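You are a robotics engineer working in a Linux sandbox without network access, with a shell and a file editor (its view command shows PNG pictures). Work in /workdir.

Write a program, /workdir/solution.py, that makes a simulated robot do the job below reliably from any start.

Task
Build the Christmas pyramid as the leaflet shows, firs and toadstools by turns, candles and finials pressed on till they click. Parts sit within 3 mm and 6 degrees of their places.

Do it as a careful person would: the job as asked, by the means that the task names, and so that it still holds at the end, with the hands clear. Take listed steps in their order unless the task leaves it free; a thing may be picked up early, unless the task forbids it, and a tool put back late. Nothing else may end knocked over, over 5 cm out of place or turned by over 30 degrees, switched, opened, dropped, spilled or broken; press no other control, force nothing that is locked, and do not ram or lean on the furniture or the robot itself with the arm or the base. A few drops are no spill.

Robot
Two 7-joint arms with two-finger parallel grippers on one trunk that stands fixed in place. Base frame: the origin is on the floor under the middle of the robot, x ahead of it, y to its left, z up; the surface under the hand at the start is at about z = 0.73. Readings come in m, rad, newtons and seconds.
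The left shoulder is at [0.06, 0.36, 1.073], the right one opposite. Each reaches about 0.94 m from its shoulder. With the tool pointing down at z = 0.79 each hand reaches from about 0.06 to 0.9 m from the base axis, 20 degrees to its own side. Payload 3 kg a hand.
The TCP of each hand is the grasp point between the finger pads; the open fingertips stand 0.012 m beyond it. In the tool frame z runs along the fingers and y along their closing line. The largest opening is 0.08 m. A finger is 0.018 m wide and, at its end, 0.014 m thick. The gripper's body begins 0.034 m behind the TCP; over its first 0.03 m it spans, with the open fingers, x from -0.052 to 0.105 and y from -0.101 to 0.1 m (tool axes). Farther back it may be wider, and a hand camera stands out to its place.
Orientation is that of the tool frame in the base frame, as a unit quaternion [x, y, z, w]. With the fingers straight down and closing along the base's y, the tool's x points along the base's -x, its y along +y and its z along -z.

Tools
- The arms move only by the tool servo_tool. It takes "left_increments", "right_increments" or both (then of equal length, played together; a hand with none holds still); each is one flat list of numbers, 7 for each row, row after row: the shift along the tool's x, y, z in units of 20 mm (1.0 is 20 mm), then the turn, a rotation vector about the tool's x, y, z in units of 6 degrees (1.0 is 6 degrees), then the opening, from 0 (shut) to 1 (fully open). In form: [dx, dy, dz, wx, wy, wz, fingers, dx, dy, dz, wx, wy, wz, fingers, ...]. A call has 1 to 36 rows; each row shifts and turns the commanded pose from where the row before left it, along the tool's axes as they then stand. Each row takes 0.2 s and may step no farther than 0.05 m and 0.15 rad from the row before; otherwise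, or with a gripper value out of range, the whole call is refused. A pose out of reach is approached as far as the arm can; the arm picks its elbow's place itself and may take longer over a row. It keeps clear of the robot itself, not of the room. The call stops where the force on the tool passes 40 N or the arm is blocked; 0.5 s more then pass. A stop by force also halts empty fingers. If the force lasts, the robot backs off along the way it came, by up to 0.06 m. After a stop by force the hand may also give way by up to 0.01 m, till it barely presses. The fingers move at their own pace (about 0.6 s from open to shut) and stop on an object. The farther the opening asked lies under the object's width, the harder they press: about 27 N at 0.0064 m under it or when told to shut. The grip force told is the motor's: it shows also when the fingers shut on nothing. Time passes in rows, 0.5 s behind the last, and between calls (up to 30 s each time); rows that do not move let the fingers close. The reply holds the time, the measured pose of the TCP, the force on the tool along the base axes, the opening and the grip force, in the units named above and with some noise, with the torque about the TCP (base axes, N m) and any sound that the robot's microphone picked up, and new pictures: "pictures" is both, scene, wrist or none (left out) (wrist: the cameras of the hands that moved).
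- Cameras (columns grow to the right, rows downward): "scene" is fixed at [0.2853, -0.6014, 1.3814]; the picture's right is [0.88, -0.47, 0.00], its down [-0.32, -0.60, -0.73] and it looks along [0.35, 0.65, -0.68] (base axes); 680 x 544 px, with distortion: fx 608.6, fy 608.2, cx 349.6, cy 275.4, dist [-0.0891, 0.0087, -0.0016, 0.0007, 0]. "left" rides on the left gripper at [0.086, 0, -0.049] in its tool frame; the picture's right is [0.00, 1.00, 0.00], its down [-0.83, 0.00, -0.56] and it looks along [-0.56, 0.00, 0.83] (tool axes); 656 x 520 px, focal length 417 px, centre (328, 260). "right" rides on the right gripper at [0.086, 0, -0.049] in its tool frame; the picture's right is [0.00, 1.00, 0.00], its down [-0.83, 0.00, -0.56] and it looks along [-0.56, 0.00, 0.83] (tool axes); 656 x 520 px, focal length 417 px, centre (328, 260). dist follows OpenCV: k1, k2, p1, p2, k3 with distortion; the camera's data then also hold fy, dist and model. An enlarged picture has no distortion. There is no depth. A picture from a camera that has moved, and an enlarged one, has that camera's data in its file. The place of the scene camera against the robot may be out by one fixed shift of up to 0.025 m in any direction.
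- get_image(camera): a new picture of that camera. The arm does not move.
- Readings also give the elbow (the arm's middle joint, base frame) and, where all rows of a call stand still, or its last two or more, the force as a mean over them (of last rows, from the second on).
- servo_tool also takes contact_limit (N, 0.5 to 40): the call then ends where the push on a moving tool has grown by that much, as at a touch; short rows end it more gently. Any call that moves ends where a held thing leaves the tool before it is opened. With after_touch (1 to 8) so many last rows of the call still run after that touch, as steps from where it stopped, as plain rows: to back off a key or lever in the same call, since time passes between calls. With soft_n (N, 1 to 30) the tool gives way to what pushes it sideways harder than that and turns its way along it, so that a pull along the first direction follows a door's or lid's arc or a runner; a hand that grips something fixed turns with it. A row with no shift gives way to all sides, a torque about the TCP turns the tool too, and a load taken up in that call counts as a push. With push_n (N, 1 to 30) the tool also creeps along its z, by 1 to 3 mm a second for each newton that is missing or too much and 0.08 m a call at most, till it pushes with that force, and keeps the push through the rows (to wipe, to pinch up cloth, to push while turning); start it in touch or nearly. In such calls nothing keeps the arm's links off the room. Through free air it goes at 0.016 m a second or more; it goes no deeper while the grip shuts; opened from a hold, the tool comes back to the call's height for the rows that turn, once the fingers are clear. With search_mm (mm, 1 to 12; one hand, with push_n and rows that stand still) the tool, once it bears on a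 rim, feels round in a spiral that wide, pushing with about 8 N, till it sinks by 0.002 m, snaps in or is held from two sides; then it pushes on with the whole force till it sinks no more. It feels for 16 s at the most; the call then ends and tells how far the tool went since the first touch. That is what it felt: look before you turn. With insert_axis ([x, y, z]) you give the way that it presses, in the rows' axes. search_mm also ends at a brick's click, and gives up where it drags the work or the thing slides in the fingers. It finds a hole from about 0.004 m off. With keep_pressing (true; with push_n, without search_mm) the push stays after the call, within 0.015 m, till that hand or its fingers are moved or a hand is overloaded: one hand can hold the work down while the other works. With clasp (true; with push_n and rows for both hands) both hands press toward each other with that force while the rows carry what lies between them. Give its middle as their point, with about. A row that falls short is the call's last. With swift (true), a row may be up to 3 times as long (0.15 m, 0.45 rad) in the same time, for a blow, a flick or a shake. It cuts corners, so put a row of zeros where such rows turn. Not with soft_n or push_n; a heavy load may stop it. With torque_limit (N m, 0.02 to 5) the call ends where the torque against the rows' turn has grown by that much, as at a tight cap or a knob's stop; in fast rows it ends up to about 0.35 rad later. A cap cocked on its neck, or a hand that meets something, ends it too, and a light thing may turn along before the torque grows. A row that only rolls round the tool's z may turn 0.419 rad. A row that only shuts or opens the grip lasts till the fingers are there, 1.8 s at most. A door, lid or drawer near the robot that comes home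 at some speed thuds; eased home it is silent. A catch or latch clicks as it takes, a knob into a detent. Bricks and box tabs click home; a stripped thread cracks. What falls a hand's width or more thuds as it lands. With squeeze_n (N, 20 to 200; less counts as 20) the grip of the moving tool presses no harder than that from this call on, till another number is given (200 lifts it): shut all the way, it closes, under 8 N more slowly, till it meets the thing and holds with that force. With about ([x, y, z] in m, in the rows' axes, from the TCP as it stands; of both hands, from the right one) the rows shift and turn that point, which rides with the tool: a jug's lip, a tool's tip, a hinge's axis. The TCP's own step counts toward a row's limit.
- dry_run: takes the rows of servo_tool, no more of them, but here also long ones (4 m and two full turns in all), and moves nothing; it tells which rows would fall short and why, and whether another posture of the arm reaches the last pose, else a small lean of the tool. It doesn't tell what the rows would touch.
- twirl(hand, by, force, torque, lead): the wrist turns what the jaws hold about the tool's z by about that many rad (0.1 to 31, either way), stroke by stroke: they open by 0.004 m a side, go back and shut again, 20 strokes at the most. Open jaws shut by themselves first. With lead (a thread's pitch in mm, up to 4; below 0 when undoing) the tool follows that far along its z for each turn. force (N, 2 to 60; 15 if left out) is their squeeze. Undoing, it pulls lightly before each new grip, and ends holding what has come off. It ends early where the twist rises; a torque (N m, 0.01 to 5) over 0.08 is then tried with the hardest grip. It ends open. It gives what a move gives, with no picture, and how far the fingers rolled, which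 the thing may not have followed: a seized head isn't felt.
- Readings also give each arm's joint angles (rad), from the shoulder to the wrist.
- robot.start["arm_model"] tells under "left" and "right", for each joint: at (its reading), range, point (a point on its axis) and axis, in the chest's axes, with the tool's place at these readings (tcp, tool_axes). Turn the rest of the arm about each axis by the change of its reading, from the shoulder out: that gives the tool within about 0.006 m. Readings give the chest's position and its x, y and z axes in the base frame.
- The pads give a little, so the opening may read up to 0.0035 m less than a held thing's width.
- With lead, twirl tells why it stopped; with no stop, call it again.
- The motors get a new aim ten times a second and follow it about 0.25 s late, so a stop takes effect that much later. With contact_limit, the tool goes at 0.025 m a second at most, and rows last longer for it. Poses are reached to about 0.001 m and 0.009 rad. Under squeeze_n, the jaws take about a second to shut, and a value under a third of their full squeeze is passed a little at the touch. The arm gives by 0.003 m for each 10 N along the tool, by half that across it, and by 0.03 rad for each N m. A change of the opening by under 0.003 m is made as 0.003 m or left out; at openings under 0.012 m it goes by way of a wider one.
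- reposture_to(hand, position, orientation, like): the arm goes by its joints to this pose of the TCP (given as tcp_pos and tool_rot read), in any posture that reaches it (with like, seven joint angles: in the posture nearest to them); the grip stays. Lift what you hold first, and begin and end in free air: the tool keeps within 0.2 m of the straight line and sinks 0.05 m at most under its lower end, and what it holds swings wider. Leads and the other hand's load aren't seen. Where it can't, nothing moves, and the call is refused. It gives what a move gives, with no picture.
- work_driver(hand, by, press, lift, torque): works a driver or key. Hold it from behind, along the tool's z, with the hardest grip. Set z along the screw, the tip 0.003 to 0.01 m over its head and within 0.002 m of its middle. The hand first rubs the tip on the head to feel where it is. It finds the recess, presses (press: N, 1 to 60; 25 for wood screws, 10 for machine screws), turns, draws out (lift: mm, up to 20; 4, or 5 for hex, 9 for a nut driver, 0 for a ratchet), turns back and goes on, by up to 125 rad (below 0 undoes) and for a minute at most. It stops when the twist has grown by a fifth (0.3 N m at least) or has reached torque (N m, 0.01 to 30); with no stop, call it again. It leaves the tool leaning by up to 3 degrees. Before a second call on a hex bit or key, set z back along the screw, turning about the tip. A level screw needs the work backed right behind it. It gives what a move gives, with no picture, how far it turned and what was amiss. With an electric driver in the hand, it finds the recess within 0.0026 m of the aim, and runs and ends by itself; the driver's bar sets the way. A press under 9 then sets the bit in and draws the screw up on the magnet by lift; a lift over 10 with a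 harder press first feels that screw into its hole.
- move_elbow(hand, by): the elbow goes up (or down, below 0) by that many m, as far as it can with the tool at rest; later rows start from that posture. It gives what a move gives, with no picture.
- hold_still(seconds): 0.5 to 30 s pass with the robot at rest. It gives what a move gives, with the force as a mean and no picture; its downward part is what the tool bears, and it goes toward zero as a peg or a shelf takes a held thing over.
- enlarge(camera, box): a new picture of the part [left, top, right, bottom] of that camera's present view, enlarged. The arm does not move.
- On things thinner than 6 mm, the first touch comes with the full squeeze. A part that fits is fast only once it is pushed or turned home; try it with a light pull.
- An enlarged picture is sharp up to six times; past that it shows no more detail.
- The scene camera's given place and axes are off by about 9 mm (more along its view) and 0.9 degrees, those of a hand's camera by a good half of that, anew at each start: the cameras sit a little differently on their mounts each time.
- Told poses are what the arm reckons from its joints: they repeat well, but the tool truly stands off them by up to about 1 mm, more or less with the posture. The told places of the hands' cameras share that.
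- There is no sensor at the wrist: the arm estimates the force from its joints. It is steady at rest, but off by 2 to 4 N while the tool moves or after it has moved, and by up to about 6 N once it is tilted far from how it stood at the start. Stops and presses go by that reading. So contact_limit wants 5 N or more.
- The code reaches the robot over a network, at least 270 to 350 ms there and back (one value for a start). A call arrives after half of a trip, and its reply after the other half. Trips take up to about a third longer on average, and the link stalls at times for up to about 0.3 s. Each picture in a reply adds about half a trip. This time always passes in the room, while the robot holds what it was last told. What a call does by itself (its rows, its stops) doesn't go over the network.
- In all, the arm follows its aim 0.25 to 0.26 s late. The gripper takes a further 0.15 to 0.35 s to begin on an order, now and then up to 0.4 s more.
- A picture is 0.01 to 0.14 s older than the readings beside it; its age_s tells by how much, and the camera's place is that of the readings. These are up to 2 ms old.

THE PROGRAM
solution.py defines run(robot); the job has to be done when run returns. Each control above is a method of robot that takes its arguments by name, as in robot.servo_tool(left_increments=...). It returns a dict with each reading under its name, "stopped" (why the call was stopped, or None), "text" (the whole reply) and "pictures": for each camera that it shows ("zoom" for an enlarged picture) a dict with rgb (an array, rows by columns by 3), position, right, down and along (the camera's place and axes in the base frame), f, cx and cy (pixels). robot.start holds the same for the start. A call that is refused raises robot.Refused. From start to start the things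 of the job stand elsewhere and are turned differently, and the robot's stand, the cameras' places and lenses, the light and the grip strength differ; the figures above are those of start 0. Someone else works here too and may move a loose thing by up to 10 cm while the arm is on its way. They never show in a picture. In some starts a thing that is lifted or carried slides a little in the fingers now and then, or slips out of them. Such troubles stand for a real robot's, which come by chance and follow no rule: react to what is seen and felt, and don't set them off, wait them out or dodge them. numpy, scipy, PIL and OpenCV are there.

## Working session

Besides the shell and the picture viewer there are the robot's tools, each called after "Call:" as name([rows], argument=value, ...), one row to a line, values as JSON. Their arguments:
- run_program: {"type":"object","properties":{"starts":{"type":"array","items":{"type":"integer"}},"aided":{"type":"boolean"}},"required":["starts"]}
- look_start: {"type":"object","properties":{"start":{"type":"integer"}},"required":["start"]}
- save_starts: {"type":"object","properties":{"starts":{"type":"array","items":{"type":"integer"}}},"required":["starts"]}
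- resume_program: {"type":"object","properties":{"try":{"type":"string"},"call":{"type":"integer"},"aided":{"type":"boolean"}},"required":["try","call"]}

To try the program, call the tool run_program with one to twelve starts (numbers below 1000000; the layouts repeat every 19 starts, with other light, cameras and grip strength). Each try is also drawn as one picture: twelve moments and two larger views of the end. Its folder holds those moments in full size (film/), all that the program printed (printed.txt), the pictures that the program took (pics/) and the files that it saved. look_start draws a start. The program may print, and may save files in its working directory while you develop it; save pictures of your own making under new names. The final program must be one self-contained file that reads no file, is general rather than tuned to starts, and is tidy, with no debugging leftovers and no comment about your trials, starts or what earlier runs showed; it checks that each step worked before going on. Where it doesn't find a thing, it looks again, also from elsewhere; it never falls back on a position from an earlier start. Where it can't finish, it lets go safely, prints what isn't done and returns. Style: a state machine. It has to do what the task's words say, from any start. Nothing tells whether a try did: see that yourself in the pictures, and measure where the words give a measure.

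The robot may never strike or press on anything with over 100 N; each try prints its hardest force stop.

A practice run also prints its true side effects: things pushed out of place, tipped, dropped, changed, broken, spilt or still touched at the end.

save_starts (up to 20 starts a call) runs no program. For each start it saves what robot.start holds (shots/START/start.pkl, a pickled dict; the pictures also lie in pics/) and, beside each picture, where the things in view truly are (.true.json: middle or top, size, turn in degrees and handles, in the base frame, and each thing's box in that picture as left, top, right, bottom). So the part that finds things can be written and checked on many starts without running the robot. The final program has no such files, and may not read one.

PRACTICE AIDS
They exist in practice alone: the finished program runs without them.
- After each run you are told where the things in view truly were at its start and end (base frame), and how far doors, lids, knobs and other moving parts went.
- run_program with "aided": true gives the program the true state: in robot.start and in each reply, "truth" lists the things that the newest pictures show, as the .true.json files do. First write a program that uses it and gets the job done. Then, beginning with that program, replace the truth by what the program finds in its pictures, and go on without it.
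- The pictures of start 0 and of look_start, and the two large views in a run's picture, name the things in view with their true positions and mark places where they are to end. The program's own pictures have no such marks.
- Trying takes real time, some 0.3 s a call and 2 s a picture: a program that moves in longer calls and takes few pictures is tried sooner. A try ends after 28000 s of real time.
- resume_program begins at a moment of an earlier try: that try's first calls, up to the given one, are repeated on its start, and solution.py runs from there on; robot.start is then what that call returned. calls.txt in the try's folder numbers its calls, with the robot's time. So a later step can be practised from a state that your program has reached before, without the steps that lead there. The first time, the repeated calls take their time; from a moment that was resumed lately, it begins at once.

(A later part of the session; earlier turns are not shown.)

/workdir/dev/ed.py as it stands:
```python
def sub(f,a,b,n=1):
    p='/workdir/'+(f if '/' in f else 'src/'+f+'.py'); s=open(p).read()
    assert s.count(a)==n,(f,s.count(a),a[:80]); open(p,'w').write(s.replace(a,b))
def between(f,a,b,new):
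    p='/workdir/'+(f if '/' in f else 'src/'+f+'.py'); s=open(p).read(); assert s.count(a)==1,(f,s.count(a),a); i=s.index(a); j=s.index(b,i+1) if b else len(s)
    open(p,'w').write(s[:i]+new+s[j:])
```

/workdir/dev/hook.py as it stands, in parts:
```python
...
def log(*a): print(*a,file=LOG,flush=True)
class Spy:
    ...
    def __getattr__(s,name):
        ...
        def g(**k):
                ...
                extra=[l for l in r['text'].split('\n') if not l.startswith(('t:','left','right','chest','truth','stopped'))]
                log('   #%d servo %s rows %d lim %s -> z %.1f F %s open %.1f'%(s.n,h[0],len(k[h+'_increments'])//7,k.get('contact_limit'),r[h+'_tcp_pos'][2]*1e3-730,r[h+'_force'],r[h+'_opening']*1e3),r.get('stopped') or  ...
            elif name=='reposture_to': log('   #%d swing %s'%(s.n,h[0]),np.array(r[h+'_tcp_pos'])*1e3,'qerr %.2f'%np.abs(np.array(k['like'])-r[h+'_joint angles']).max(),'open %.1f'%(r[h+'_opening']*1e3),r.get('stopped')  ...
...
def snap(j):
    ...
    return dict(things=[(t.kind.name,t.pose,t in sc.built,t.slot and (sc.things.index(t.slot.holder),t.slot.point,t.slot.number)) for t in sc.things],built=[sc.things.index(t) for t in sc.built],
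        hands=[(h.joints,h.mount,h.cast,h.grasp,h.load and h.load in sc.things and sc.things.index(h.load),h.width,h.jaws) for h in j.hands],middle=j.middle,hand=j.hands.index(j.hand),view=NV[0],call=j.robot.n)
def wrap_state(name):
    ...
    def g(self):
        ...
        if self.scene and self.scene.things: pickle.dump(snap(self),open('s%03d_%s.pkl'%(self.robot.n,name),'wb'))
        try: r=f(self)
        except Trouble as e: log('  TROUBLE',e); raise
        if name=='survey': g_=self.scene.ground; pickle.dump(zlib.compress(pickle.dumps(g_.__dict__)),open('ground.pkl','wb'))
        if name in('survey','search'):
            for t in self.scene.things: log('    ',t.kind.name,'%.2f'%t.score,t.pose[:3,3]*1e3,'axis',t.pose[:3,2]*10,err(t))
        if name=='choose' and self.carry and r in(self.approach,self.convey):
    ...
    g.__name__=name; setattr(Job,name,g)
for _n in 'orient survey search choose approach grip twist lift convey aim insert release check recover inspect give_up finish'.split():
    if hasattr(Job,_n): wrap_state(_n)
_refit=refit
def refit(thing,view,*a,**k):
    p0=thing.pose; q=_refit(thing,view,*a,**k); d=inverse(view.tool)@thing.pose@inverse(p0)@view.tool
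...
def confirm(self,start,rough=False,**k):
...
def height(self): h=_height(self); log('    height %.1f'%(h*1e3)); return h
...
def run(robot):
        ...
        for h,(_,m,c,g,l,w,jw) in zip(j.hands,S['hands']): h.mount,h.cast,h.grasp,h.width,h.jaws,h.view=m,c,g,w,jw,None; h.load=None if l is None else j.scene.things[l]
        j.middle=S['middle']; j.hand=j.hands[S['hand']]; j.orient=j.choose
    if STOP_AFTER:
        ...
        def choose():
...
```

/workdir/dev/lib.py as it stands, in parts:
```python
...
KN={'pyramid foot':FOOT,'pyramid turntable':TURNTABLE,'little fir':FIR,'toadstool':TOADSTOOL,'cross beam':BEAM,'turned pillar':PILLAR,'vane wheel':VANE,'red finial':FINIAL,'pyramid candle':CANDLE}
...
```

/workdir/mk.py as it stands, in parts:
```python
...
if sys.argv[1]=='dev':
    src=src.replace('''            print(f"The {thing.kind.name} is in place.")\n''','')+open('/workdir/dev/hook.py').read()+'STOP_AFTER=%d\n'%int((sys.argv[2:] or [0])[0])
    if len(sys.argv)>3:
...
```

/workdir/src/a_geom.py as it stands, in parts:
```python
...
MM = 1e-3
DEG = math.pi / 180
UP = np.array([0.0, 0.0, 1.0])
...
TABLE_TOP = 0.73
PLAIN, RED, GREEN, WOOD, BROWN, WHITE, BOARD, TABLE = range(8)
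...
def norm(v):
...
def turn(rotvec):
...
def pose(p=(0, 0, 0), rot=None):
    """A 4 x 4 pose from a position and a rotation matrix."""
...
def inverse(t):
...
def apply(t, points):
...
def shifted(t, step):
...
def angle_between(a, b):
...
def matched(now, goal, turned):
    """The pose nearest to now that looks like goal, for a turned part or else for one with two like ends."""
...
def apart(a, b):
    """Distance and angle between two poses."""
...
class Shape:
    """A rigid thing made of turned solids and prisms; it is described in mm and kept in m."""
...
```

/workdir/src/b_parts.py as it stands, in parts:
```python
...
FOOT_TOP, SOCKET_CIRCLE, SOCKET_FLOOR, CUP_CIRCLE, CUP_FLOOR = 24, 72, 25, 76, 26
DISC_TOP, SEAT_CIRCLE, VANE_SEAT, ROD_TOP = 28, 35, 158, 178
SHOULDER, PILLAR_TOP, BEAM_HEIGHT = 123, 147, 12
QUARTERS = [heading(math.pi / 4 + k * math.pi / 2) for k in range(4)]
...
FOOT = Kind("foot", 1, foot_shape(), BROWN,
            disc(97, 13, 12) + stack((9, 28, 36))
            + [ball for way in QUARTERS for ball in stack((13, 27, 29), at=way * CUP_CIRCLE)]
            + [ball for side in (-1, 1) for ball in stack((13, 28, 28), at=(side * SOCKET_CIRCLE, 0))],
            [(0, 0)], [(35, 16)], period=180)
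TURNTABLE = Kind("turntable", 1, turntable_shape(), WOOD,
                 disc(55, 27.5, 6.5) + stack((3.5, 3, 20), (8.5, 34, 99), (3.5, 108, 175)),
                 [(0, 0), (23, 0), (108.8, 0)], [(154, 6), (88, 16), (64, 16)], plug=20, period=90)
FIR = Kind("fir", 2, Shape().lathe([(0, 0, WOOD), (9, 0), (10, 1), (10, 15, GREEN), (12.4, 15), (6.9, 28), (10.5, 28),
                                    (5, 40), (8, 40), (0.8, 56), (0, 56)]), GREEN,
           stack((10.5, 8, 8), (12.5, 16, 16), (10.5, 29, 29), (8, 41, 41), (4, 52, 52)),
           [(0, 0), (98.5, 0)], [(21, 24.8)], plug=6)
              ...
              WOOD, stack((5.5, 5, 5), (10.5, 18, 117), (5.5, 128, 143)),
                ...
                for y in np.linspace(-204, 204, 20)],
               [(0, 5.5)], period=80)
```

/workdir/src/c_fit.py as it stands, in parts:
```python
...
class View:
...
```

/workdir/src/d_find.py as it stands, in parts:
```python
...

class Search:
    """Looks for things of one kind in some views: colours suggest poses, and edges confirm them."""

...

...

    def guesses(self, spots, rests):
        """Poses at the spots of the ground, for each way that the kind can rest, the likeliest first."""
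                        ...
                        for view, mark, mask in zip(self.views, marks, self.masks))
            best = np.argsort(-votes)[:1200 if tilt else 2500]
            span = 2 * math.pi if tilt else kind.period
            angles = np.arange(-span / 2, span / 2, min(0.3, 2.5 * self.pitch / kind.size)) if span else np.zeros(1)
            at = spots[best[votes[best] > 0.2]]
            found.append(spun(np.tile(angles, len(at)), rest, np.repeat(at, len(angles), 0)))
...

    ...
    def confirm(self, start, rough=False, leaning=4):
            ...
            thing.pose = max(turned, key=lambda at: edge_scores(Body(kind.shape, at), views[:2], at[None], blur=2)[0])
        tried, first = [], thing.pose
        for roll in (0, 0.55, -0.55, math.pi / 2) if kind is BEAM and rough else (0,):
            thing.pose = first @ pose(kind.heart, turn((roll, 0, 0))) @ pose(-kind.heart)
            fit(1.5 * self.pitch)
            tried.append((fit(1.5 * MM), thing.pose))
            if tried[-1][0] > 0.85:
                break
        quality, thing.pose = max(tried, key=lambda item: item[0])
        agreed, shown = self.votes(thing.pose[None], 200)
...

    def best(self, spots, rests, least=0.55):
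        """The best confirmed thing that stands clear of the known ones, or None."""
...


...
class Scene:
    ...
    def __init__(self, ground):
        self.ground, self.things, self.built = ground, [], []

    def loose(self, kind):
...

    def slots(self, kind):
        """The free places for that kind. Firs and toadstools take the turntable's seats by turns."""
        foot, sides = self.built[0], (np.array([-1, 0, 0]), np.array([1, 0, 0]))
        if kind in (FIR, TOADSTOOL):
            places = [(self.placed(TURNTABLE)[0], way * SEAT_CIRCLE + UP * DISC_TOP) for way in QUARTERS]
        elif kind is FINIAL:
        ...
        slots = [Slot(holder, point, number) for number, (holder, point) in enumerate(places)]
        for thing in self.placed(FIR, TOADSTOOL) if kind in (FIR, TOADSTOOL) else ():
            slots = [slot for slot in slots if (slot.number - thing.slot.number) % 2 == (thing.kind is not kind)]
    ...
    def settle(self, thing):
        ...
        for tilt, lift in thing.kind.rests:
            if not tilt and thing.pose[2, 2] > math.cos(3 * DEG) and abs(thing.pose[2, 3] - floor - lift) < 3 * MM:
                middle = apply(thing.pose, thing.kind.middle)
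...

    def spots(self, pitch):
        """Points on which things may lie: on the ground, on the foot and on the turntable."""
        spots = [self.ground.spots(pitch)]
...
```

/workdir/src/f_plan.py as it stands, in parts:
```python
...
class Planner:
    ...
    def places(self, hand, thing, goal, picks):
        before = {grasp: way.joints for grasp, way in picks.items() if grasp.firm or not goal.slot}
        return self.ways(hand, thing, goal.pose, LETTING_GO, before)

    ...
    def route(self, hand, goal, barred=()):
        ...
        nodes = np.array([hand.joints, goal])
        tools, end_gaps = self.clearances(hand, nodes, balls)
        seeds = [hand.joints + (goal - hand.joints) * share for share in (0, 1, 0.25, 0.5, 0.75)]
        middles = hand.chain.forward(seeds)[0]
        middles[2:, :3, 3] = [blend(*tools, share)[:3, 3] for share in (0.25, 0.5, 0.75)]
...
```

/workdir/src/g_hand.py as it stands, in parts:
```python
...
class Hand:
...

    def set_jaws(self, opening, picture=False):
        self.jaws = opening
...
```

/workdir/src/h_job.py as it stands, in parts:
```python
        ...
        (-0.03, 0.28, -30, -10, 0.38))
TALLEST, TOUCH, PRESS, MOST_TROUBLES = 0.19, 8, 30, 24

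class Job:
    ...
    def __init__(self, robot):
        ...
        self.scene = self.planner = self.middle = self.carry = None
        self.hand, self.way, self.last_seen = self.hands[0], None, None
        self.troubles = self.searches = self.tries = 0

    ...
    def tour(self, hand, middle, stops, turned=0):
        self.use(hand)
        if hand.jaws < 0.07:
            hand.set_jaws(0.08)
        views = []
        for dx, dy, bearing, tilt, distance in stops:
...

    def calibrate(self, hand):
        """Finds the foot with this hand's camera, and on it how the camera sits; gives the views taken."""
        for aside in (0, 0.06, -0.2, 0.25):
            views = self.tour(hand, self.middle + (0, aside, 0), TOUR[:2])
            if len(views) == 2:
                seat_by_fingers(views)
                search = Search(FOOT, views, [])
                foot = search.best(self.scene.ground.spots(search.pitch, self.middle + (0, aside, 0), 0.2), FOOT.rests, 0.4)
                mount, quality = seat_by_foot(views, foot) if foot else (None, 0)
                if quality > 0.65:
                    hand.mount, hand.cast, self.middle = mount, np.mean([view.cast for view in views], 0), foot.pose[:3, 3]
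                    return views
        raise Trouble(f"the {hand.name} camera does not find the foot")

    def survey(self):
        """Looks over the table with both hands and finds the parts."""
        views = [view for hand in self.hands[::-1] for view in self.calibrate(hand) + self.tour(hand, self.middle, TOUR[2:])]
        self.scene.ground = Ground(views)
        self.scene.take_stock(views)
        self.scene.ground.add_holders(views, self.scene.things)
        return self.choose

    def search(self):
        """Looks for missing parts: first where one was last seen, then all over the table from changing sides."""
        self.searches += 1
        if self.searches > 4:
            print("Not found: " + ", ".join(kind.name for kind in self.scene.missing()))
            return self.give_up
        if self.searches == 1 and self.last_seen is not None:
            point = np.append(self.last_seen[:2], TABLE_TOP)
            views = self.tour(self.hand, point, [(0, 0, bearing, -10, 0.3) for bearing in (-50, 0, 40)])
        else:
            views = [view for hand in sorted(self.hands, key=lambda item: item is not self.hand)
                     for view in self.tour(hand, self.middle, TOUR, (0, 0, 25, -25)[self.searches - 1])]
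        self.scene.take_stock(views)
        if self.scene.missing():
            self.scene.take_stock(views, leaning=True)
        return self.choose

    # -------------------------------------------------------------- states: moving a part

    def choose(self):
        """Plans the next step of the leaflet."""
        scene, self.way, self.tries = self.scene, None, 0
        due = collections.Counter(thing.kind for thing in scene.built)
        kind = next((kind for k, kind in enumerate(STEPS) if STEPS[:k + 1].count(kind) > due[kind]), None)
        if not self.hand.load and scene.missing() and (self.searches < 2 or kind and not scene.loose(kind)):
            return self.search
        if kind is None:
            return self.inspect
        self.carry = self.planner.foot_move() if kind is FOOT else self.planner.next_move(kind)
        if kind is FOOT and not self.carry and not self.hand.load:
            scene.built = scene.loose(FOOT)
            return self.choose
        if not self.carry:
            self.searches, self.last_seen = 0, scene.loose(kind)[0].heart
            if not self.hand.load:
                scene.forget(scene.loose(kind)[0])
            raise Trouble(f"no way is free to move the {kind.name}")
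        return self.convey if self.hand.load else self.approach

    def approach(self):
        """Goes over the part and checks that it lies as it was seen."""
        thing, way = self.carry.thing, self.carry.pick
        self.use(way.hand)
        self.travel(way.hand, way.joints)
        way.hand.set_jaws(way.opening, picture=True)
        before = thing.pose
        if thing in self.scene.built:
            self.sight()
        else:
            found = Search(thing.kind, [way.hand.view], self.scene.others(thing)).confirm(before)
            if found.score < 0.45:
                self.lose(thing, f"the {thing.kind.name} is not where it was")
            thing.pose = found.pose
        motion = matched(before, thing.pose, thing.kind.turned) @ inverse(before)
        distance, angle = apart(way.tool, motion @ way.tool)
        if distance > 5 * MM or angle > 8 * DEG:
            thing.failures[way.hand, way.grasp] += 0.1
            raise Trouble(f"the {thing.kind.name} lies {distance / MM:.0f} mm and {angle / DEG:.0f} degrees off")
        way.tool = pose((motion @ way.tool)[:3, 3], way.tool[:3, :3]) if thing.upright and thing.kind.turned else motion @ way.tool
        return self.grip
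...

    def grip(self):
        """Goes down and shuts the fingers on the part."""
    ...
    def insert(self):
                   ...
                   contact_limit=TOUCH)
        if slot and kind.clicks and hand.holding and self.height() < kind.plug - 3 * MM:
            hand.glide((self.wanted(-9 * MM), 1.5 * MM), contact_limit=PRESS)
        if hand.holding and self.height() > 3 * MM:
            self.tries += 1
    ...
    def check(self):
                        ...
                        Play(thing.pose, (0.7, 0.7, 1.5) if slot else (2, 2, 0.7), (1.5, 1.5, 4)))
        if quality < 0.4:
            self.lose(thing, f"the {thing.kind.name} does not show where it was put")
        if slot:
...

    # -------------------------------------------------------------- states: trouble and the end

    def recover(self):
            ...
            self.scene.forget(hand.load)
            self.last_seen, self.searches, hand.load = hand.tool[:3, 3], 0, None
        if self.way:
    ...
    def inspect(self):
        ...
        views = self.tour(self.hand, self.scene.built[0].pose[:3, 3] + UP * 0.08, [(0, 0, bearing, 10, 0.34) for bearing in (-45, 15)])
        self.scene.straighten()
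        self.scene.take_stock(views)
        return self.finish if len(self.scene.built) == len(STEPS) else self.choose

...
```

View /workdir/view/a.png

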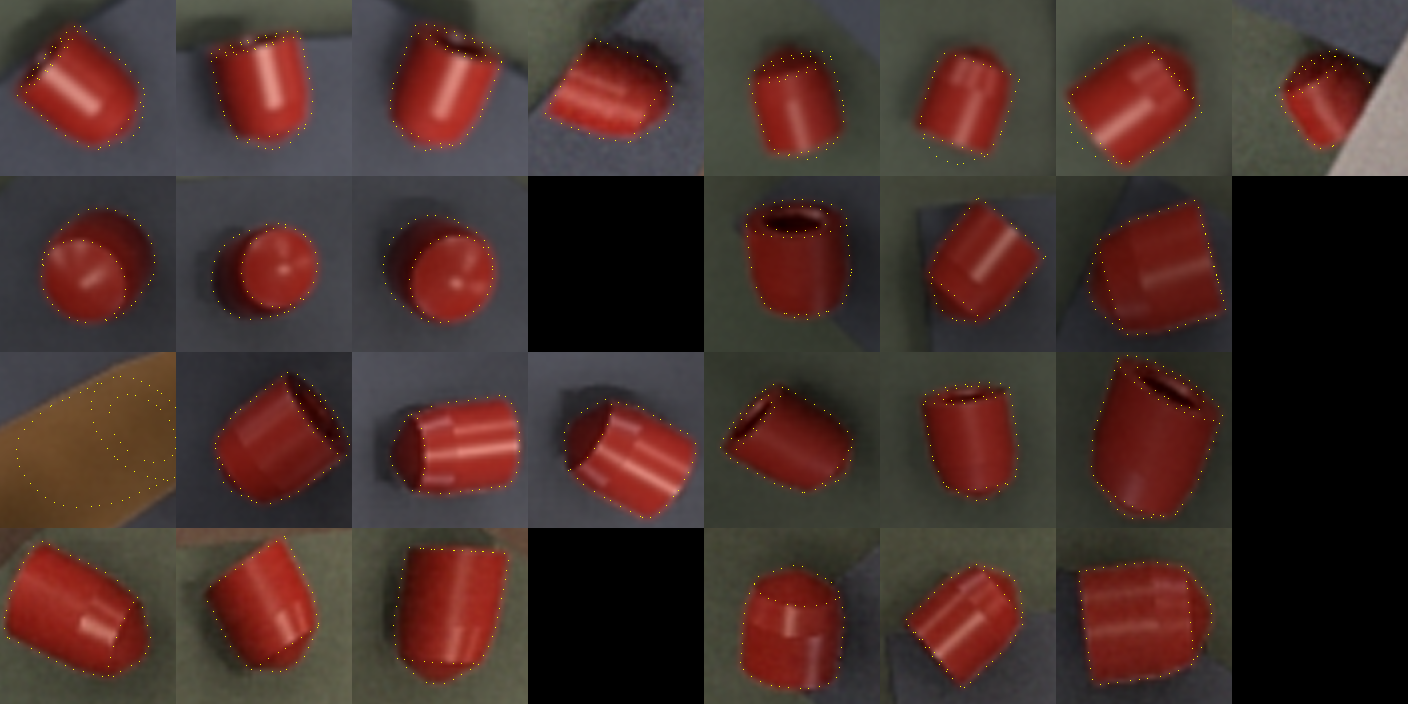

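```bash
cd /workdir && cat > /tmp/e2.py <<'E'
exec(open('/workdir/dev/ed.py').read())
sub('d_find','''class Search:
''','''def lookalikes(kind, at):
    """The poses round the same heart that colours do not tell from the given one, which comes first."""
    rots = [at[:3, :3]]
    if kind is BEAM:
        rots += [at[:3, :3] @ turn((roll * DEG, 0, 0)) for roll in (32, -32, 90)]
    if kind is FINIAL:
        rots += [np.eye(3)] + [turn(UP * angle * DEG) @ turn((0, 97 * DEG, 0)) for angle in range(0, 360, 30)]
    return [pose(apply(at, kind.heart), rot) @ pose(-kind.heart) for rot in rots]


class Search:
''')
sub('d_find','''        tried, first = [], thing.pose
        for roll in (0, 0.55, -0.55, math.pi / 2) if kind is BEAM and rough else (0,):
            thing.pose = first @ pose(kind.heart, turn((roll, 0, 0))) @ pose(-kind.heart)
            fit(1.5 * self.pitch)
            tried.append((fit(1.5 * MM), thing.pose))
            if tried[-1][0] > 0.85:
                break
''','''        tried = []
        for thing.pose in lookalikes(kind, thing.pose) if rough else [thing.pose]:
            fit(1.5 * self.pitch)
            tried.append((fit(1.5 * MM), thing.pose))
            if tried[-1][0] > 0.9:
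                break
''')
between('d_find','    def best(self, spots','def refit(','''    def best(self, spots, rests, least=0.55, ghosts=()):
        """The best confirmed thing that stands clear of the known ones, or None. Near ghosts it has to fit well."""
        poses, found = self.guesses(spots, rests), []
        hearts = poses[:, :3, :3] @ self.kind.heart + poses[:, :3, 3]
        ways = poses[:, :3, 0 if self.kind in (BEAM, LEAFLET) else 2]
        fresh = self.evidence(poses, 70) > 0
        while fresh.any() and len(found) < 8:
            k = np.argmax(fresh)
            alike = np.abs(ways @ ways[k]) if self.kind is BEAM else ways @ ways[k] + 2 * (self.kind is FINIAL)
            fresh &= (norm(hearts - hearts[k]) > 3.5 * self.pitch) | (alike < 0.85)
            thing = self.confirm(self.sharpen(poses[k]), rough=True)
            if (any(ball_gap(thing.balls[None], other.balls)[0] < -14 * MM for other in self.known)
                    or thing.score < 0.75 and any(norm(thing.heart - ghost) < 0.02 for ghost in ghosts)):
                thing.score = 0.0
            found.append(thing)
            if thing.score > max(0.7, 0.88 - 0.04 * len(found)):
                break
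        best = max(found, key=lambda item: item.score, default=None)
        return best if best and best.score > least else None


''')
sub('d_find','''        self.ground, self.things, self.built = ground, [], []
''','''        self.ground, self.things, self.built, self.ghosts = ground, [], [], []
''')
between('d_find','    def slots(self, kind):','        for thing in self.placed(FIR, TOADSTOOL) if','''    def slots(self, kind):
        """The free places for that kind. Firs and toadstools take the turntable's seats by turns."""
        holder, points = PLACES.get(kind, (None, ()))
        slots = [Slot(thing, point, number) for thing in self.placed(holder) for number, point in enumerate(points)]
''')
sub('b_parts','''               [(0, 5.5)], period=80)
''','''               [(0, 5.5)], period=80)

# For each kind, the part that holds it and the points of that part at which it sits.
PLACES = {TURNTABLE: (FOOT, [UP * FOOT_TOP]),
          FIR: (TURNTABLE, [way * SEAT_CIRCLE + UP * DISC_TOP for way in QUARTERS]),
          TOADSTOOL: (TURNTABLE, [way * SEAT_CIRCLE + UP * DISC_TOP for way in QUARTERS]),
          PILLAR: (FOOT, [(side * SOCKET_CIRCLE, 0, SOCKET_FLOOR) for side in (-1, 1)]),
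          CANDLE: (FOOT, [way * CUP_CIRCLE + UP * CUP_FLOOR for way in QUARTERS]),
          BEAM: (FOOT, [UP * (SOCKET_FLOOR + SHOULDER)]),
          FINIAL: (PILLAR, [UP * (SHOULDER + BEAM_HEIGHT)]),
          VANE: (TURNTABLE, [UP * VANE_SEAT])}
''')
sub('d_find','math.cos(3 * DEG) and abs(thing.pose[2, 3] - floor - lift) < 3 * MM:','math.cos(8 * DEG) and abs(thing.pose[2, 3] - floor - lift) < 4 * MM:')
between('d_find','    def spots(self, pitch):\n        """Points on which',None,'''    def spots(self, search, near=None, within=0.0):
        """Points on which the searched kind may lie: on the ground, on the foot and the turntable, and in its places."""
        spots = [self.ground.spots(search.pitch)] + [slot.pose[None, :3, 3] for slot in self.slots(search.kind)]
        for thing in self.placed(FOOT, TURNTABLE):
            radius, top = (0.092, FOOT_TOP) if thing.kind is FOOT else (0.054, DISC_TOP)
            spots.append(self.ground.spots(search.pitch, thing.pose[:3, 3], radius))
            spots[-1][:, 2] = thing.pose[2, 3] + top * MM
        spots = np.vstack(spots)
        return spots if near is None else spots[norm(spots[:, :2] - near[:2]) < within]

    def close_look(self, thing, view):
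        """Finds a loose thing anew in a view from near by; tells whether it shows there."""
        search = Search(thing.kind, [view], self.others(thing))
        found = search.confirm(thing.pose, leaning=0.5 if thing.pose[2, 2] > math.cos(0.1 * DEG) else 4)
        rivals = [search.confirm(thing.pose, rough=True)] if found.score < 0.7 or thing.kind is FINIAL else []
        if max(rival.score for rival in rivals + [found]) < 0.55:
            rivals.append(search.best(self.spots(search, thing.heart, 0.13), thing.kind.rests, 0.65))
        for rival in filter(None, rivals):
            if rival.score > found.score + 0.08:
                found = rival
        if found.score > 0.45:
            thing.pose = found.pose
        return found.score > 0.45

    def revise(self, thing, views, known):
        """Checks a thing against the views, if they show it. A pyramid that has been shifted is followed."""
        search = Search(thing.kind, views, [other for other in known if other is not thing])
        if thing.kind is LEAFLET or search.votes(thing.pose[None], 100)[1][0] < 0.9:
            return
        found = search.confirm(thing.pose)
        if found.score < 0.6 and thing in self.built[:1]:
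            search = Search(FOOT, views, [other for other in known if other not in self.built])
            found = search.best(self.ground.spots(search.pitch, thing.heart, 0.15), FOOT.rests, found.score) or found
        if thing in self.built[:1]:
            self.move(thing, matched(thing.pose, found.pose, False) @ inverse(thing.pose) if found.score > 0.3 else np.eye(4))
            self.straighten()
        elif found.score < (0.35 if thing.slot else 0.6) or thing.slot and norm(found.heart - thing.heart) > 7 * MM:
            self.forget(thing)
        elif not thing.slot:
            thing.pose = found.pose
            self.settle(thing)

    def take_stock(self, views, held=None, leaning=False):
        """Brings the things up to date with the views: drops those that are gone and looks for those missing."""
        for thing in dict.fromkeys(self.built + self.things):
            if thing in self.others(held):
                self.revise(thing, views, self.others(held))
        for kind in self.KINDS:
            while kind in self.missing():
                search = Search(kind, views, self.others(held))
                leans = [(tilt * DEG, 0) for tilt in (20, 40, 60, 75, 120, 180) if leaning and kind.plug]
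                found = search.best(self.spots(search), kind.rests + leans, ghosts=self.ghosts)
                if not found:
                    break
                self.settle(found)
                self.things.append(found)

    def seated(self, kind):
        """A loose thing of that kind that sits in a free place, with that place; or None."""
        for thing, slot in itertools.product(self.loose(kind), self.slots(kind)):
            distance, angle = apart(thing.pose, matched(thing.pose, slot.pose, kind.turned))
            if distance < 3 * MM and angle < 5 * DEG:
                return thing, slot
        return None

    def build_in(self, thing, slot):
        thing.slot = slot
        self.built.append(thing)
''')
sub('f_plan','''        before = {grasp: way.joints for grasp, way in picks.items() if grasp.firm or not goal.slot}
''','''        loose = [other.balls for other in self.scene.others(thing) if not other.slot and other.kind is not FOOT]
        if any(ball_gap(carried(goal.pose, thing.kind.balls)[None], balls) < -3 * MM for balls in loose):
            return {}
        before = {grasp: way.joints for grasp, way in picks.items() if grasp.firm or not goal.slot}
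''')
sub('f_plan','''        tools, end_gaps = self.clearances(hand, nodes, balls)
''','''        tools, end_gaps = self.clearances(hand, nodes, balls)
        end_gaps[1] = max(end_gaps[1], 2 * MM)
''')
sub('g_hand','''    def set_jaws(''','''    def feel(self, push):
        """Feels round on a rim till the load sinks in, and then pushes it straight down with that force."""
        rows = {self.name + "_increments": [0] * 6 + [self.jaws / 0.08]}
        self.read(self.robot.servo_tool(**rows, push_n=push, search_mm=3, insert_axis=(-self.aim[2, :3]).tolist(),
                                        pictures="none"))

    def set_jaws(''')
# ---- job
sub('h_job','TALLEST, TOUCH, PRESS, MOST_TROUBLES = 0.19, 8, 30, 24','TALLEST, TOUCH, PRESS, MOST_TROUBLES = 0.19, 8, 32, 14')
sub('h_job','''        self.hand, self.way, self.last_seen = self.hands[0], None, None
''','''        self.hand, self.way, self.doubt = self.hands[0], None, None
''')
sub('h_job','''        if hand.jaws < 0.07:
            hand.set_jaws(0.08)
''','''        if hand.jaws < 0.07 and not hand.load:
            hand.set_jaws(0.08)
''')
between('h_job','    def calibrate(self, hand):','    # -------------------------------------------------------------- states: moving','''    def calibrate(self, hand):
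        """Finds the foot with this hand's camera, and on it how the camera sits; gives the views taken."""
        for aside in (0, 0.06, -0.2, 0.25):
            views = self.tour(hand, self.middle + (0, aside, 0), TOUR[:2])
            if len(views) == 2:
                seat_by_fingers(views)
                search = Search(FOOT, views, [])
                foot = search.best(self.scene.ground.spots(search.pitch, self.middle + (0, aside, 0), 0.2), FOOT.rests, 0.4)
                mount, quality = seat_by_foot(views, foot) if foot else (None, 0)
                if quality > 0.65:
                    hand.mount, hand.cast, self.middle = mount, np.mean([view.cast for view in views], 0), foot.pose[:3, 3]
                    return views
        raise Trouble(f"the {hand.name} camera does not find the foot")

    def survey(self):
        """Looks over the table with both hands, makes the two arms agree on where the foot is, and finds the parts."""
        tours = [(hand, self.calibrate(hand), self.middle, self.tour(hand, self.middle, TOUR[2:])) for hand in self.hands[::-1]]
        views = []
        for hand, first, middle, rest in tours:
            step = (tours[0][2] + tours[1][2]) / 2 - middle
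            hand.bias, hand.view = hand.bias + step * (norm(step) < 4 * MM), None
            views += [hand.develop(view.picture, view.opening) for view in first + rest]
        self.scene.ground = Ground(views)
        self.scene.take_stock(views)
        self.scene.ground.add_holders(views, self.scene.things)
        return self.choose

    def review(self):
        """Looks from three sides at a spot where things were not as expected."""
        hand, point, self.doubt = self.hand, np.append(self.doubt[:2], TABLE_TOP + 0.02), None
        views = self.tour(hand, point, [(0, 0, bearing, -10, 0.32) for bearing in (-50, 0, 40)])
        self.scene.take_stock(views, hand.load)
        return self.choose

    def search(self):
        """Looks for missing parts all over the table, each time from other sides."""
        self.searches += 1
        if self.searches > 3:
            print("Not found: " + ", ".join(kind.name for kind in self.scene.missing()))
            return self.give_up
        views = [view for hand in sorted(self.hands, key=lambda item: item is not self.hand)
                 for view in self.tour(hand, self.middle, TOUR, (12, -25, 30)[self.searches - 1])]
        self.scene.take_stock(views)
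        if self.scene.missing():
            self.scene.take_stock(views, leaning=True)
        return self.choose

''')
between('h_job','    def choose(self):','    def grip(self):','''    def choose(self):
        """Plans the next step of the leaflet."""
        scene, held, self.way, self.carry, self.tries = self.scene, self.hand.load, None, None, 0
        done = collections.Counter(thing.kind for thing in scene.built)
        kind = held.kind if held else next((kind for k, kind in enumerate(STEPS) if STEPS[:k + 1].count(kind) > done[kind]), None)
        if self.doubt is not None:
            return self.review
        if not held and scene.missing() and (self.searches < 1 or kind and not scene.loose(kind)):
            return self.search
        if kind is None:
            return self.inspect
        if not held and scene.seated(kind):
            scene.build_in(*scene.seated(kind))
            return self.choose
        self.carry = self.planner.foot_move() if kind is FOOT else self.planner.next_move(kind)
        if kind is FOOT and not self.carry and not held:
            scene.build_in(scene.loose(FOOT)[0], None)
            return self.choose
        if not self.carry:
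            self.doubt = scene.loose(kind)[0].heart
            raise Trouble(f"no way is free to move the {kind.name}")
        return self.convey if held else self.approach

    def approach(self):
        """Goes over the part and checks that it lies as it was seen."""
        thing, way = self.carry.thing, self.carry.pick
        self.use(way.hand)
        self.travel(way.hand, way.joints)
        way.hand.set_jaws(way.opening, picture=True)
        before = thing.pose
        if thing in self.scene.built:
            self.sight()
        elif not self.scene.close_look(thing, way.hand.view):
            self.scene.ghosts.append(thing.heart)
            self.lose(thing, f"the {thing.kind.name} is not where it was")
        motion = matched(before, thing.pose, thing.kind.turned) @ inverse(before)
        distance, angle = apart(way.tool, motion @ way.tool)
        if distance > 5 * MM or angle > 8 * DEG:
            self.doubt = thing.heart if distance > 15 * MM else None
            raise Trouble(f"the {thing.kind.name} lies {distance / MM:.0f} mm and {angle / DEG:.0f} degrees off")
        way.tool = pose((motion @ way.tool)[:3, 3], way.tool[:3, :3]) if thing.upright and thing.kind.turned else motion @ way.tool
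        return self.grip

    def lose(self, thing, reason):
        self.scene.forget(thing)
        self.doubt, self.searches = thing.heart, 0
        raise Trouble(reason)

    def sight(self):
        if not self.scene.sight(self.hand.look()):
            self.doubt = self.scene.built[0].heart
            raise Trouble("the pyramid does not show as expected")

''')
between('h_job','        if slot and kind.clicks and hand.holding','        if hand.holding and self.height() > 3','''        if slot and hand.holding and not hand.clicked and self.height() > 3 * MM:
            hand.feel(10)
        for depth in (9 * MM, 13 * MM):
            if slot and kind.clicks and hand.holding and not hand.clicked and self.height() < kind.plug - 4 * MM:
                hand.glide((shifted(hand.tool, -UP * (depth + max(0, self.height()))), 1.5 * MM), contact_limit=PRESS)
''')
sub('h_job','if hand.holding and self.height() > 3 * MM:','if hand.holding and not hand.clicked and self.height() > 3 * MM:')
between('h_job','''        if quality < 0.4:
            self.lose''','    # -------------------------------------------------------------- states: trouble','''        distance, angle = apart(thing.pose, matched(thing.pose, slot.pose, thing.kind.turned)) if slot else (0, 0)
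        if not (slot and thing.kind.clicks and self.hand.clicked):
            if quality < 0.4:
                self.lose(thing, f"the {thing.kind.name} does not show where it was put")
            if distance > 2.5 * MM or angle > 5 * DEG:
                self.doubt = thing.heart
                raise Trouble(f"the {thing.kind.name} is not home: {distance / MM:.1f} mm and {angle / DEG:.1f} degrees off")
        if not slot:
            scene.settle(thing)
        if slot or thing.kind is FOOT:
            scene.build_in(thing, slot)
            self.troubles = 0
            print(f"The {thing.kind.name} is in place.")
        return self.choose

''')
sub('h_job','self.last_seen, self.searches, hand.load = hand.tool[:3, 3], 0, None','self.doubt, self.searches, hand.load = hand.tool[:3, 3], 0, None')
sub('h_job','''        self.scene.straighten()
        self.scene.take_stock(views)
''','''        self.scene.take_stock(views)
''')
sub('dev/hook.py',"'orient survey search choose","'orient survey review search choose")
sub('dev/hook.py',"hands=[(h.joints,h.mount,h.cast,h.grasp","bias=[h.bias for h in j.hands],hands=[(h.joints,h.mount,h.cast,h.grasp")
sub('dev/hook.py',"        j.middle=S['middle'];","        for h,b in zip(j.hands,S.get('bias',())): h.bias=b\n        j.middle=S['middle'];")
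sub('dev/hook.py',"if name in('survey','search'):\n            for t in self.scene.things:","if name in('survey','search','review','inspect'):\n            for t in self.scene.things:\n              if name=='survey' or t not in known or t.score<0.6:")
sub('dev/hook.py',"        try: r=f(self)","        known=list(self.scene.things) if self.scene else []\n        try: r=f(self)")
sub('dev/hook.py',"        except Trouble as e: log('  TROUBLE',e); raise","        except Trouble as e: log('  TROUBLE',e); raise\n        if name in('search','review','inspect'): log('    forgot',[t.kind.name for t in known if t not in self.scene.things],'missing',[k.name for k in self.scene.missing()])")
sub('dev/hook.py',"k.get('contact_limit'),r[h","k.get('contact_limit') or k.get('push_n') and 'FEEL',r[h")
sub('dev/hook.py',"r.get('stopped') or '',extra or '')","(r.get('stopped') or '')[:160 if k.get('push_n') else 75],extra or '')")
E
python3 /tmp/e2.py && export OMP_NUM_THREADS=1 OPENBLAS_NUM_THREADS=1; cat > dev/t35.py <<'E'
exec(open('/workdir/dev/lib.py').read())
for run in sys.argv[1:]:
    vs,T=survey(run)
    t0=time.time(); S=Scene(Ground(vs)); S.take_stock(vs); S.ground.add_holders(vs,S.things); print(run,'%.1f'%(time.time()-t0),[k.name for k in S.missing()]); out=[]
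    for th in S.things:
        c=apply(th.pose,th.kind.middle); tt=[t for t in T if KN[t['name']] is th.kind]
        if tt: t=min(tt,key=lambda t:norm(c-t['centre'])); out.append('%s %.2f %.1f/%.0f'%(th.kind.name[:3],th.score,norm(c-t['centre'])*1e3,angle_between(UP,th.pose[:3,2])/DEG-t['tilt']))
    print('  ',' | '.join(out))
    cv2.imwrite(f'/workdir/view/g_{run}.png',np.uint8((S.ground.ceiling-.73)*8000+S.ground.table*50)[60:260,120:600])
E
python3 dev/t35.py 010_start0 008_start2 > /tmp/o0 2>&1 & python3 dev/t35.py 010_start12 009_start53 > /tmp/o1 2>&1; wait; cat /tmp/o0 /tmp/o1; python3 mk.py dev 0 runs/010_start12 148
```

```text
010_start0 46.9 []
   foo 0.74 1.1/0 | tur 0.75 1.5/0 | van 0.92 1.3/0 | bea 0.95 1.8/0 | pil 0.89 1.7/0 | pil 0.84 1.6/0 | toa 0.97 1.4/0 | toa 0.96 1.4/0 | can 0.82 2.3/0 | can 0.81 1.3/0 | can 0.76 1.6/0 | can 0.71 2.4/0 | fir 0.92 0.9/0 | fir 0.95 1.0/0 | fin 0.92 1.6/3 | fin 0.77 872.1/-5
008_start2 42.2 []
   foo 0.77 0.8/0 | tur 0.80 1.4/0 | van 0.96 1.0/0 | bea 0.99 1.4/0 | pil 0.87 1.2/0 | pil 0.90 1.4/0 | toa 0.94 0.9/-0 | toa 0.96 1.1/0 | can 0.90 1.0/0 | can 0.80 1.1/0 | can 0.86 0.7/0 | can 0.82 0.6/0 | fir 0.87 1.5/-1 | fir 0.82 0.6/0 | fin 0.87 1.9/0 | fin 0.93 1.1/0
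010_start12 40.6 []
   foo 0.77 1.3/0 | tur 0.80 1.7/0 | van 0.93 2.2/0 | bea 0.93 3.1/0 | pil 0.87 2.0/0 | pil 0.81 1.7/0 | toa 0.96 1.2/0 | toa 0.95 1.7/0 | can 0.77 2.0/0 | can 0.86 2.4/0 | can 0.82 1.2/0 | can 0.78 0.8/0 | fir 0.92 1.2/0 | fir 0.89 1.3/0 | fin 0.86 2.2/1 | fin 0.94 1.7/2
009_start53 40.3 []
   foo 0.77 0.9/0 | tur 0.79 1.6/0 | van 0.96 1.3/0 | bea 0.97 0.6/0 | pil 0.89 0.6/0 | pil 0.88 0.6/0 | toa 0.94 1.9/0 | toa 0.95 2.2/-1 | can 0.77 1.8/0 | can 0.84 0.6/0 | can 0.87 1.5/0 | can 0.83 1.6/0 | fir 0.87 0.6/0 | fir 0.82 0.4/0 | fin 0.91 1.1/0 | fin 0.90 2.0/4
```

```bash
cd /workdir && cat > /tmp/e3.py <<'E'
exec(open('/workdir/dev/ed.py').read())
sub('d_find','''    def guesses(self, spots, rests):''','''    def in_the_open(self, hearts):
        """Whether it is mostly the table, a board or a known thing that shows round each of the points."""
        ring, balance = hearts[:, None] + Shape.ring(1, 0.5) * (self.kind.size + 8 * MM), 0
        for view in self.views:
            bare = view.lookup(view.colours, ring, TABLE) + view.lookup(view.colours, ring, BOARD)
            balance += 0.55 * view.inside(view.project(ring)) - view.lookup(view.uncovered(self.known), ring) * (1 - bare)
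        return balance.sum(1) > 0

    def guesses(self, spots, rests):''')
sub('d_find','''            best = np.argsort(-votes)[:1200 if tilt else 2500]
''','''            best = np.argsort(-votes)[:np.sum(votes > 0.2)]
            if kind.mark == RED:
                best = best[self.in_the_open(hearts[best])]
''')
sub('d_find','at = spots[best[votes[best] > 0.2]]','at = spots[best[:1200 if tilt else 2500]]')
E
python3 /tmp/e3.py && export OMP_NUM_THREADS=1 OPENBLAS_NUM_THREADS=1; python3 dev/t35.py 010_start0 009_start25 > /tmp/o0 2>&1 & python3 dev/t35.py 009_start32 009_start66 > /tmp/o1 2>&1; wait; cat /tmp/o0 /tmp/o1; python3 mk.py dev 0 runs/010_start12 148
```

```text
010_start0 55.7 []
   foo 0.74 1.1/0 | tur 0.75 1.5/0 | van 0.92 1.3/0 | bea 0.95 1.8/0 | pil 0.89 1.7/0 | pil 0.84 1.6/0 | toa 0.97 1.4/0 | toa 0.96 1.4/0 | can 0.82 2.3/0 | can 0.81 1.3/0 | can 0.76 1.6/0 | can 0.71 2.4/0 | fir 0.92 0.9/0 | fir 0.95 1.0/0 | fin 0.92 1.6/3 | fin 0.76 1.4/-2
009_start25 58.9 []
   foo 0.74 0.9/0 | tur 0.80 1.0/0 | van 0.93 0.7/0 | bea 0.98 1.6/0 | pil 0.84 0.5/0 | pil 0.86 1.1/0 | toa 0.96 0.8/0 | toa 0.96 0.7/0 | can 0.80 0.5/0 | can 0.87 0.4/0 | can 0.80 0.5/0 | can 0.79 0.5/0 | fir 0.90 0.5/0 | fir 0.86 1.4/0 | fin 0.85 0.9/-1 | fin 0.82 0.6/2
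009_start32 62.0 []
   foo 0.76 0.4/0 | tur 0.78 1.4/0 | van 0.95 1.1/0 | bea 0.99 0.6/-1 | pil 0.85 1.0/0 | pil 0.87 1.0/0 | toa 0.97 1.2/0 | toa 0.96 0.8/0 | can 0.85 1.4/0 | can 0.82 0.2/0 | can 0.87 1.2/0 | can 0.82 0.4/0 | fir 0.87 2.3/-2 | fir 0.82 0.8/0 | fin 0.87 2.4/-0 | fin 0.81 1.9/-3
009_start66 55.1 []
   foo 0.78 1.6/0 | tur 0.78 1.0/0 | van 0.96 2.2/0 | bea 0.94 2.4/0 | pil 0.88 3.0/0 | pil 0.89 1.4/0 | toa 0.98 2.1/-1 | toa 0.96 1.9/0 | can 0.81 1.0/0 | can 0.84 1.1/0 | can 0.87 1.4/0 | can 0.77 1.1/0 | fir 0.85 1.0/0 | fir 0.89 1.1/0 | fin 0.84 1.5/-5 | fin 0.84 6.5/-30
```

Call:
resume_program(try="010_start12", call=148, aided=true)

```text
start 12: the program ran to its end; ended at 764 s after 163 calls; force stops 0; side effects: none; picture: runs/011_start12/film.png
truly, at the start (base frame, m): pyramid foot middle [0.723, 0.121, 0.752], turned -87.0 degrees; pyramid turntable middle [0.82, 0.405, 0.829], turned 95.0 degrees; little fir middle [0.746, 0.499, 0.758], turned 177.0 degrees; toadstool middle [0.72, 0.293, 0.761], turned -176.0 degrees; little fir middle [0.67, 0.385, 0.768], turned -90.0 degrees; toadstool middle [0.789, 0.254, 0.761], turned 157.0 degrees; cross beam middle [0.608, 0.375, 0.754], turned 93.0 degrees; turned pillar middle [0.656, -0.058, 0.814], turned -92.0 degrees; turned pillar middle [0.591, -0.056, 0.814], turned -92.0 degrees; vane wheel middle [0.746, -0.171, 0.774], turned -92.0 degrees; red finial middle [0.597, -0.106, 0.749], turned -88.0 degrees; red finial middle [0.578, -0.322, 0.739], turned -40.0 degrees; pyramid candle middle [0.636, -0.113, 0.775], turned -92.0 degrees; pyramid candle middle [0.635, -0.157, 0.775], turned -92.0 degrees; pyramid candle middle [0.634, -0.201, 0.775], turned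 -92.0 degrees; pyramid candle middle [0.632, -0.245, 0.775], turned -92.0 degrees
truly, at the end (base frame, m): pyramid foot middle [0.64, 0.094, 0.752], turned -13.0 degrees; pyramid turntable middle [0.64, 0.094, 0.843], turned 42.0 degrees; little fir middle [0.675, 0.092, 0.81], turned 69.0 degrees; toadstool middle [0.642, 0.129, 0.803], turned -178.0 degrees; little fir middle [0.604, 0.096, 0.81], turned -2.0 degrees; toadstool middle [0.638, 0.059, 0.803], turned 169.0 degrees; cross beam middle [0.64, 0.094, 0.884], turned -13.0 degrees; turned pillar middle [0.71, 0.078, 0.828], turned -94.0 degrees; turned pillar middle [0.569, 0.11, 0.828], turned -94.0 degrees; vane wheel middle [0.748, -0.171, 0.774], turned -92.0 degrees; red finial middle [0.597, -0.105, 0.749], turned -178.0 degrees; red finial middle [0.569, 0.11, 0.902], turned 172.0 degrees; pyramid candle middle [0.599, 0.159, 0.791], turned -85.0 degrees; pyramid candle middle [0.575, 0.053, 0.791], turned -74.0 degrees; pyramid candle middle [0.704, 0.135, 0.791], turned -136.0 degrees; pyramid candle middle [0.68, 0.029, 0.791], turned -18.0 degrees
approach: the candle lies 7 mm and 3 degrees off
approach: the candle lies 8 mm and 3 degrees off
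approach: the candle is not where it was
approach: the finial lies 6 mm and 0 degrees off
grip: the fingers met something 10 mm over the grasp
approach: the finial lies 4 mm and 28 degrees off
approach: the finial lies 8 mm and 27 degrees off
grip: the fingers met something 9 mm over the grasp
grip: the fingers met something 12 mm over the grasp
grip: the fingers met something 9 mm over the grasp
grip: the fingers met something 9 mm over the grasp
grip: the fingers met something 12 mm over the grasp
grip: the fingers met something 10 mm over the grasp
grip: the fingers met something 10 mm over the grasp
grip: the fingers met something 10 mm over the grasp
approach: the finial lies 3 mm and 28 degrees off
approach: the finial lies 7 mm and 27 degrees off
grip: the fingers met something 11 mm over the grasp
Not done: 1 finial, 1 vane wheel
sim 764 real 442 cpu 48 calls 163 views 47 troubles 14
```

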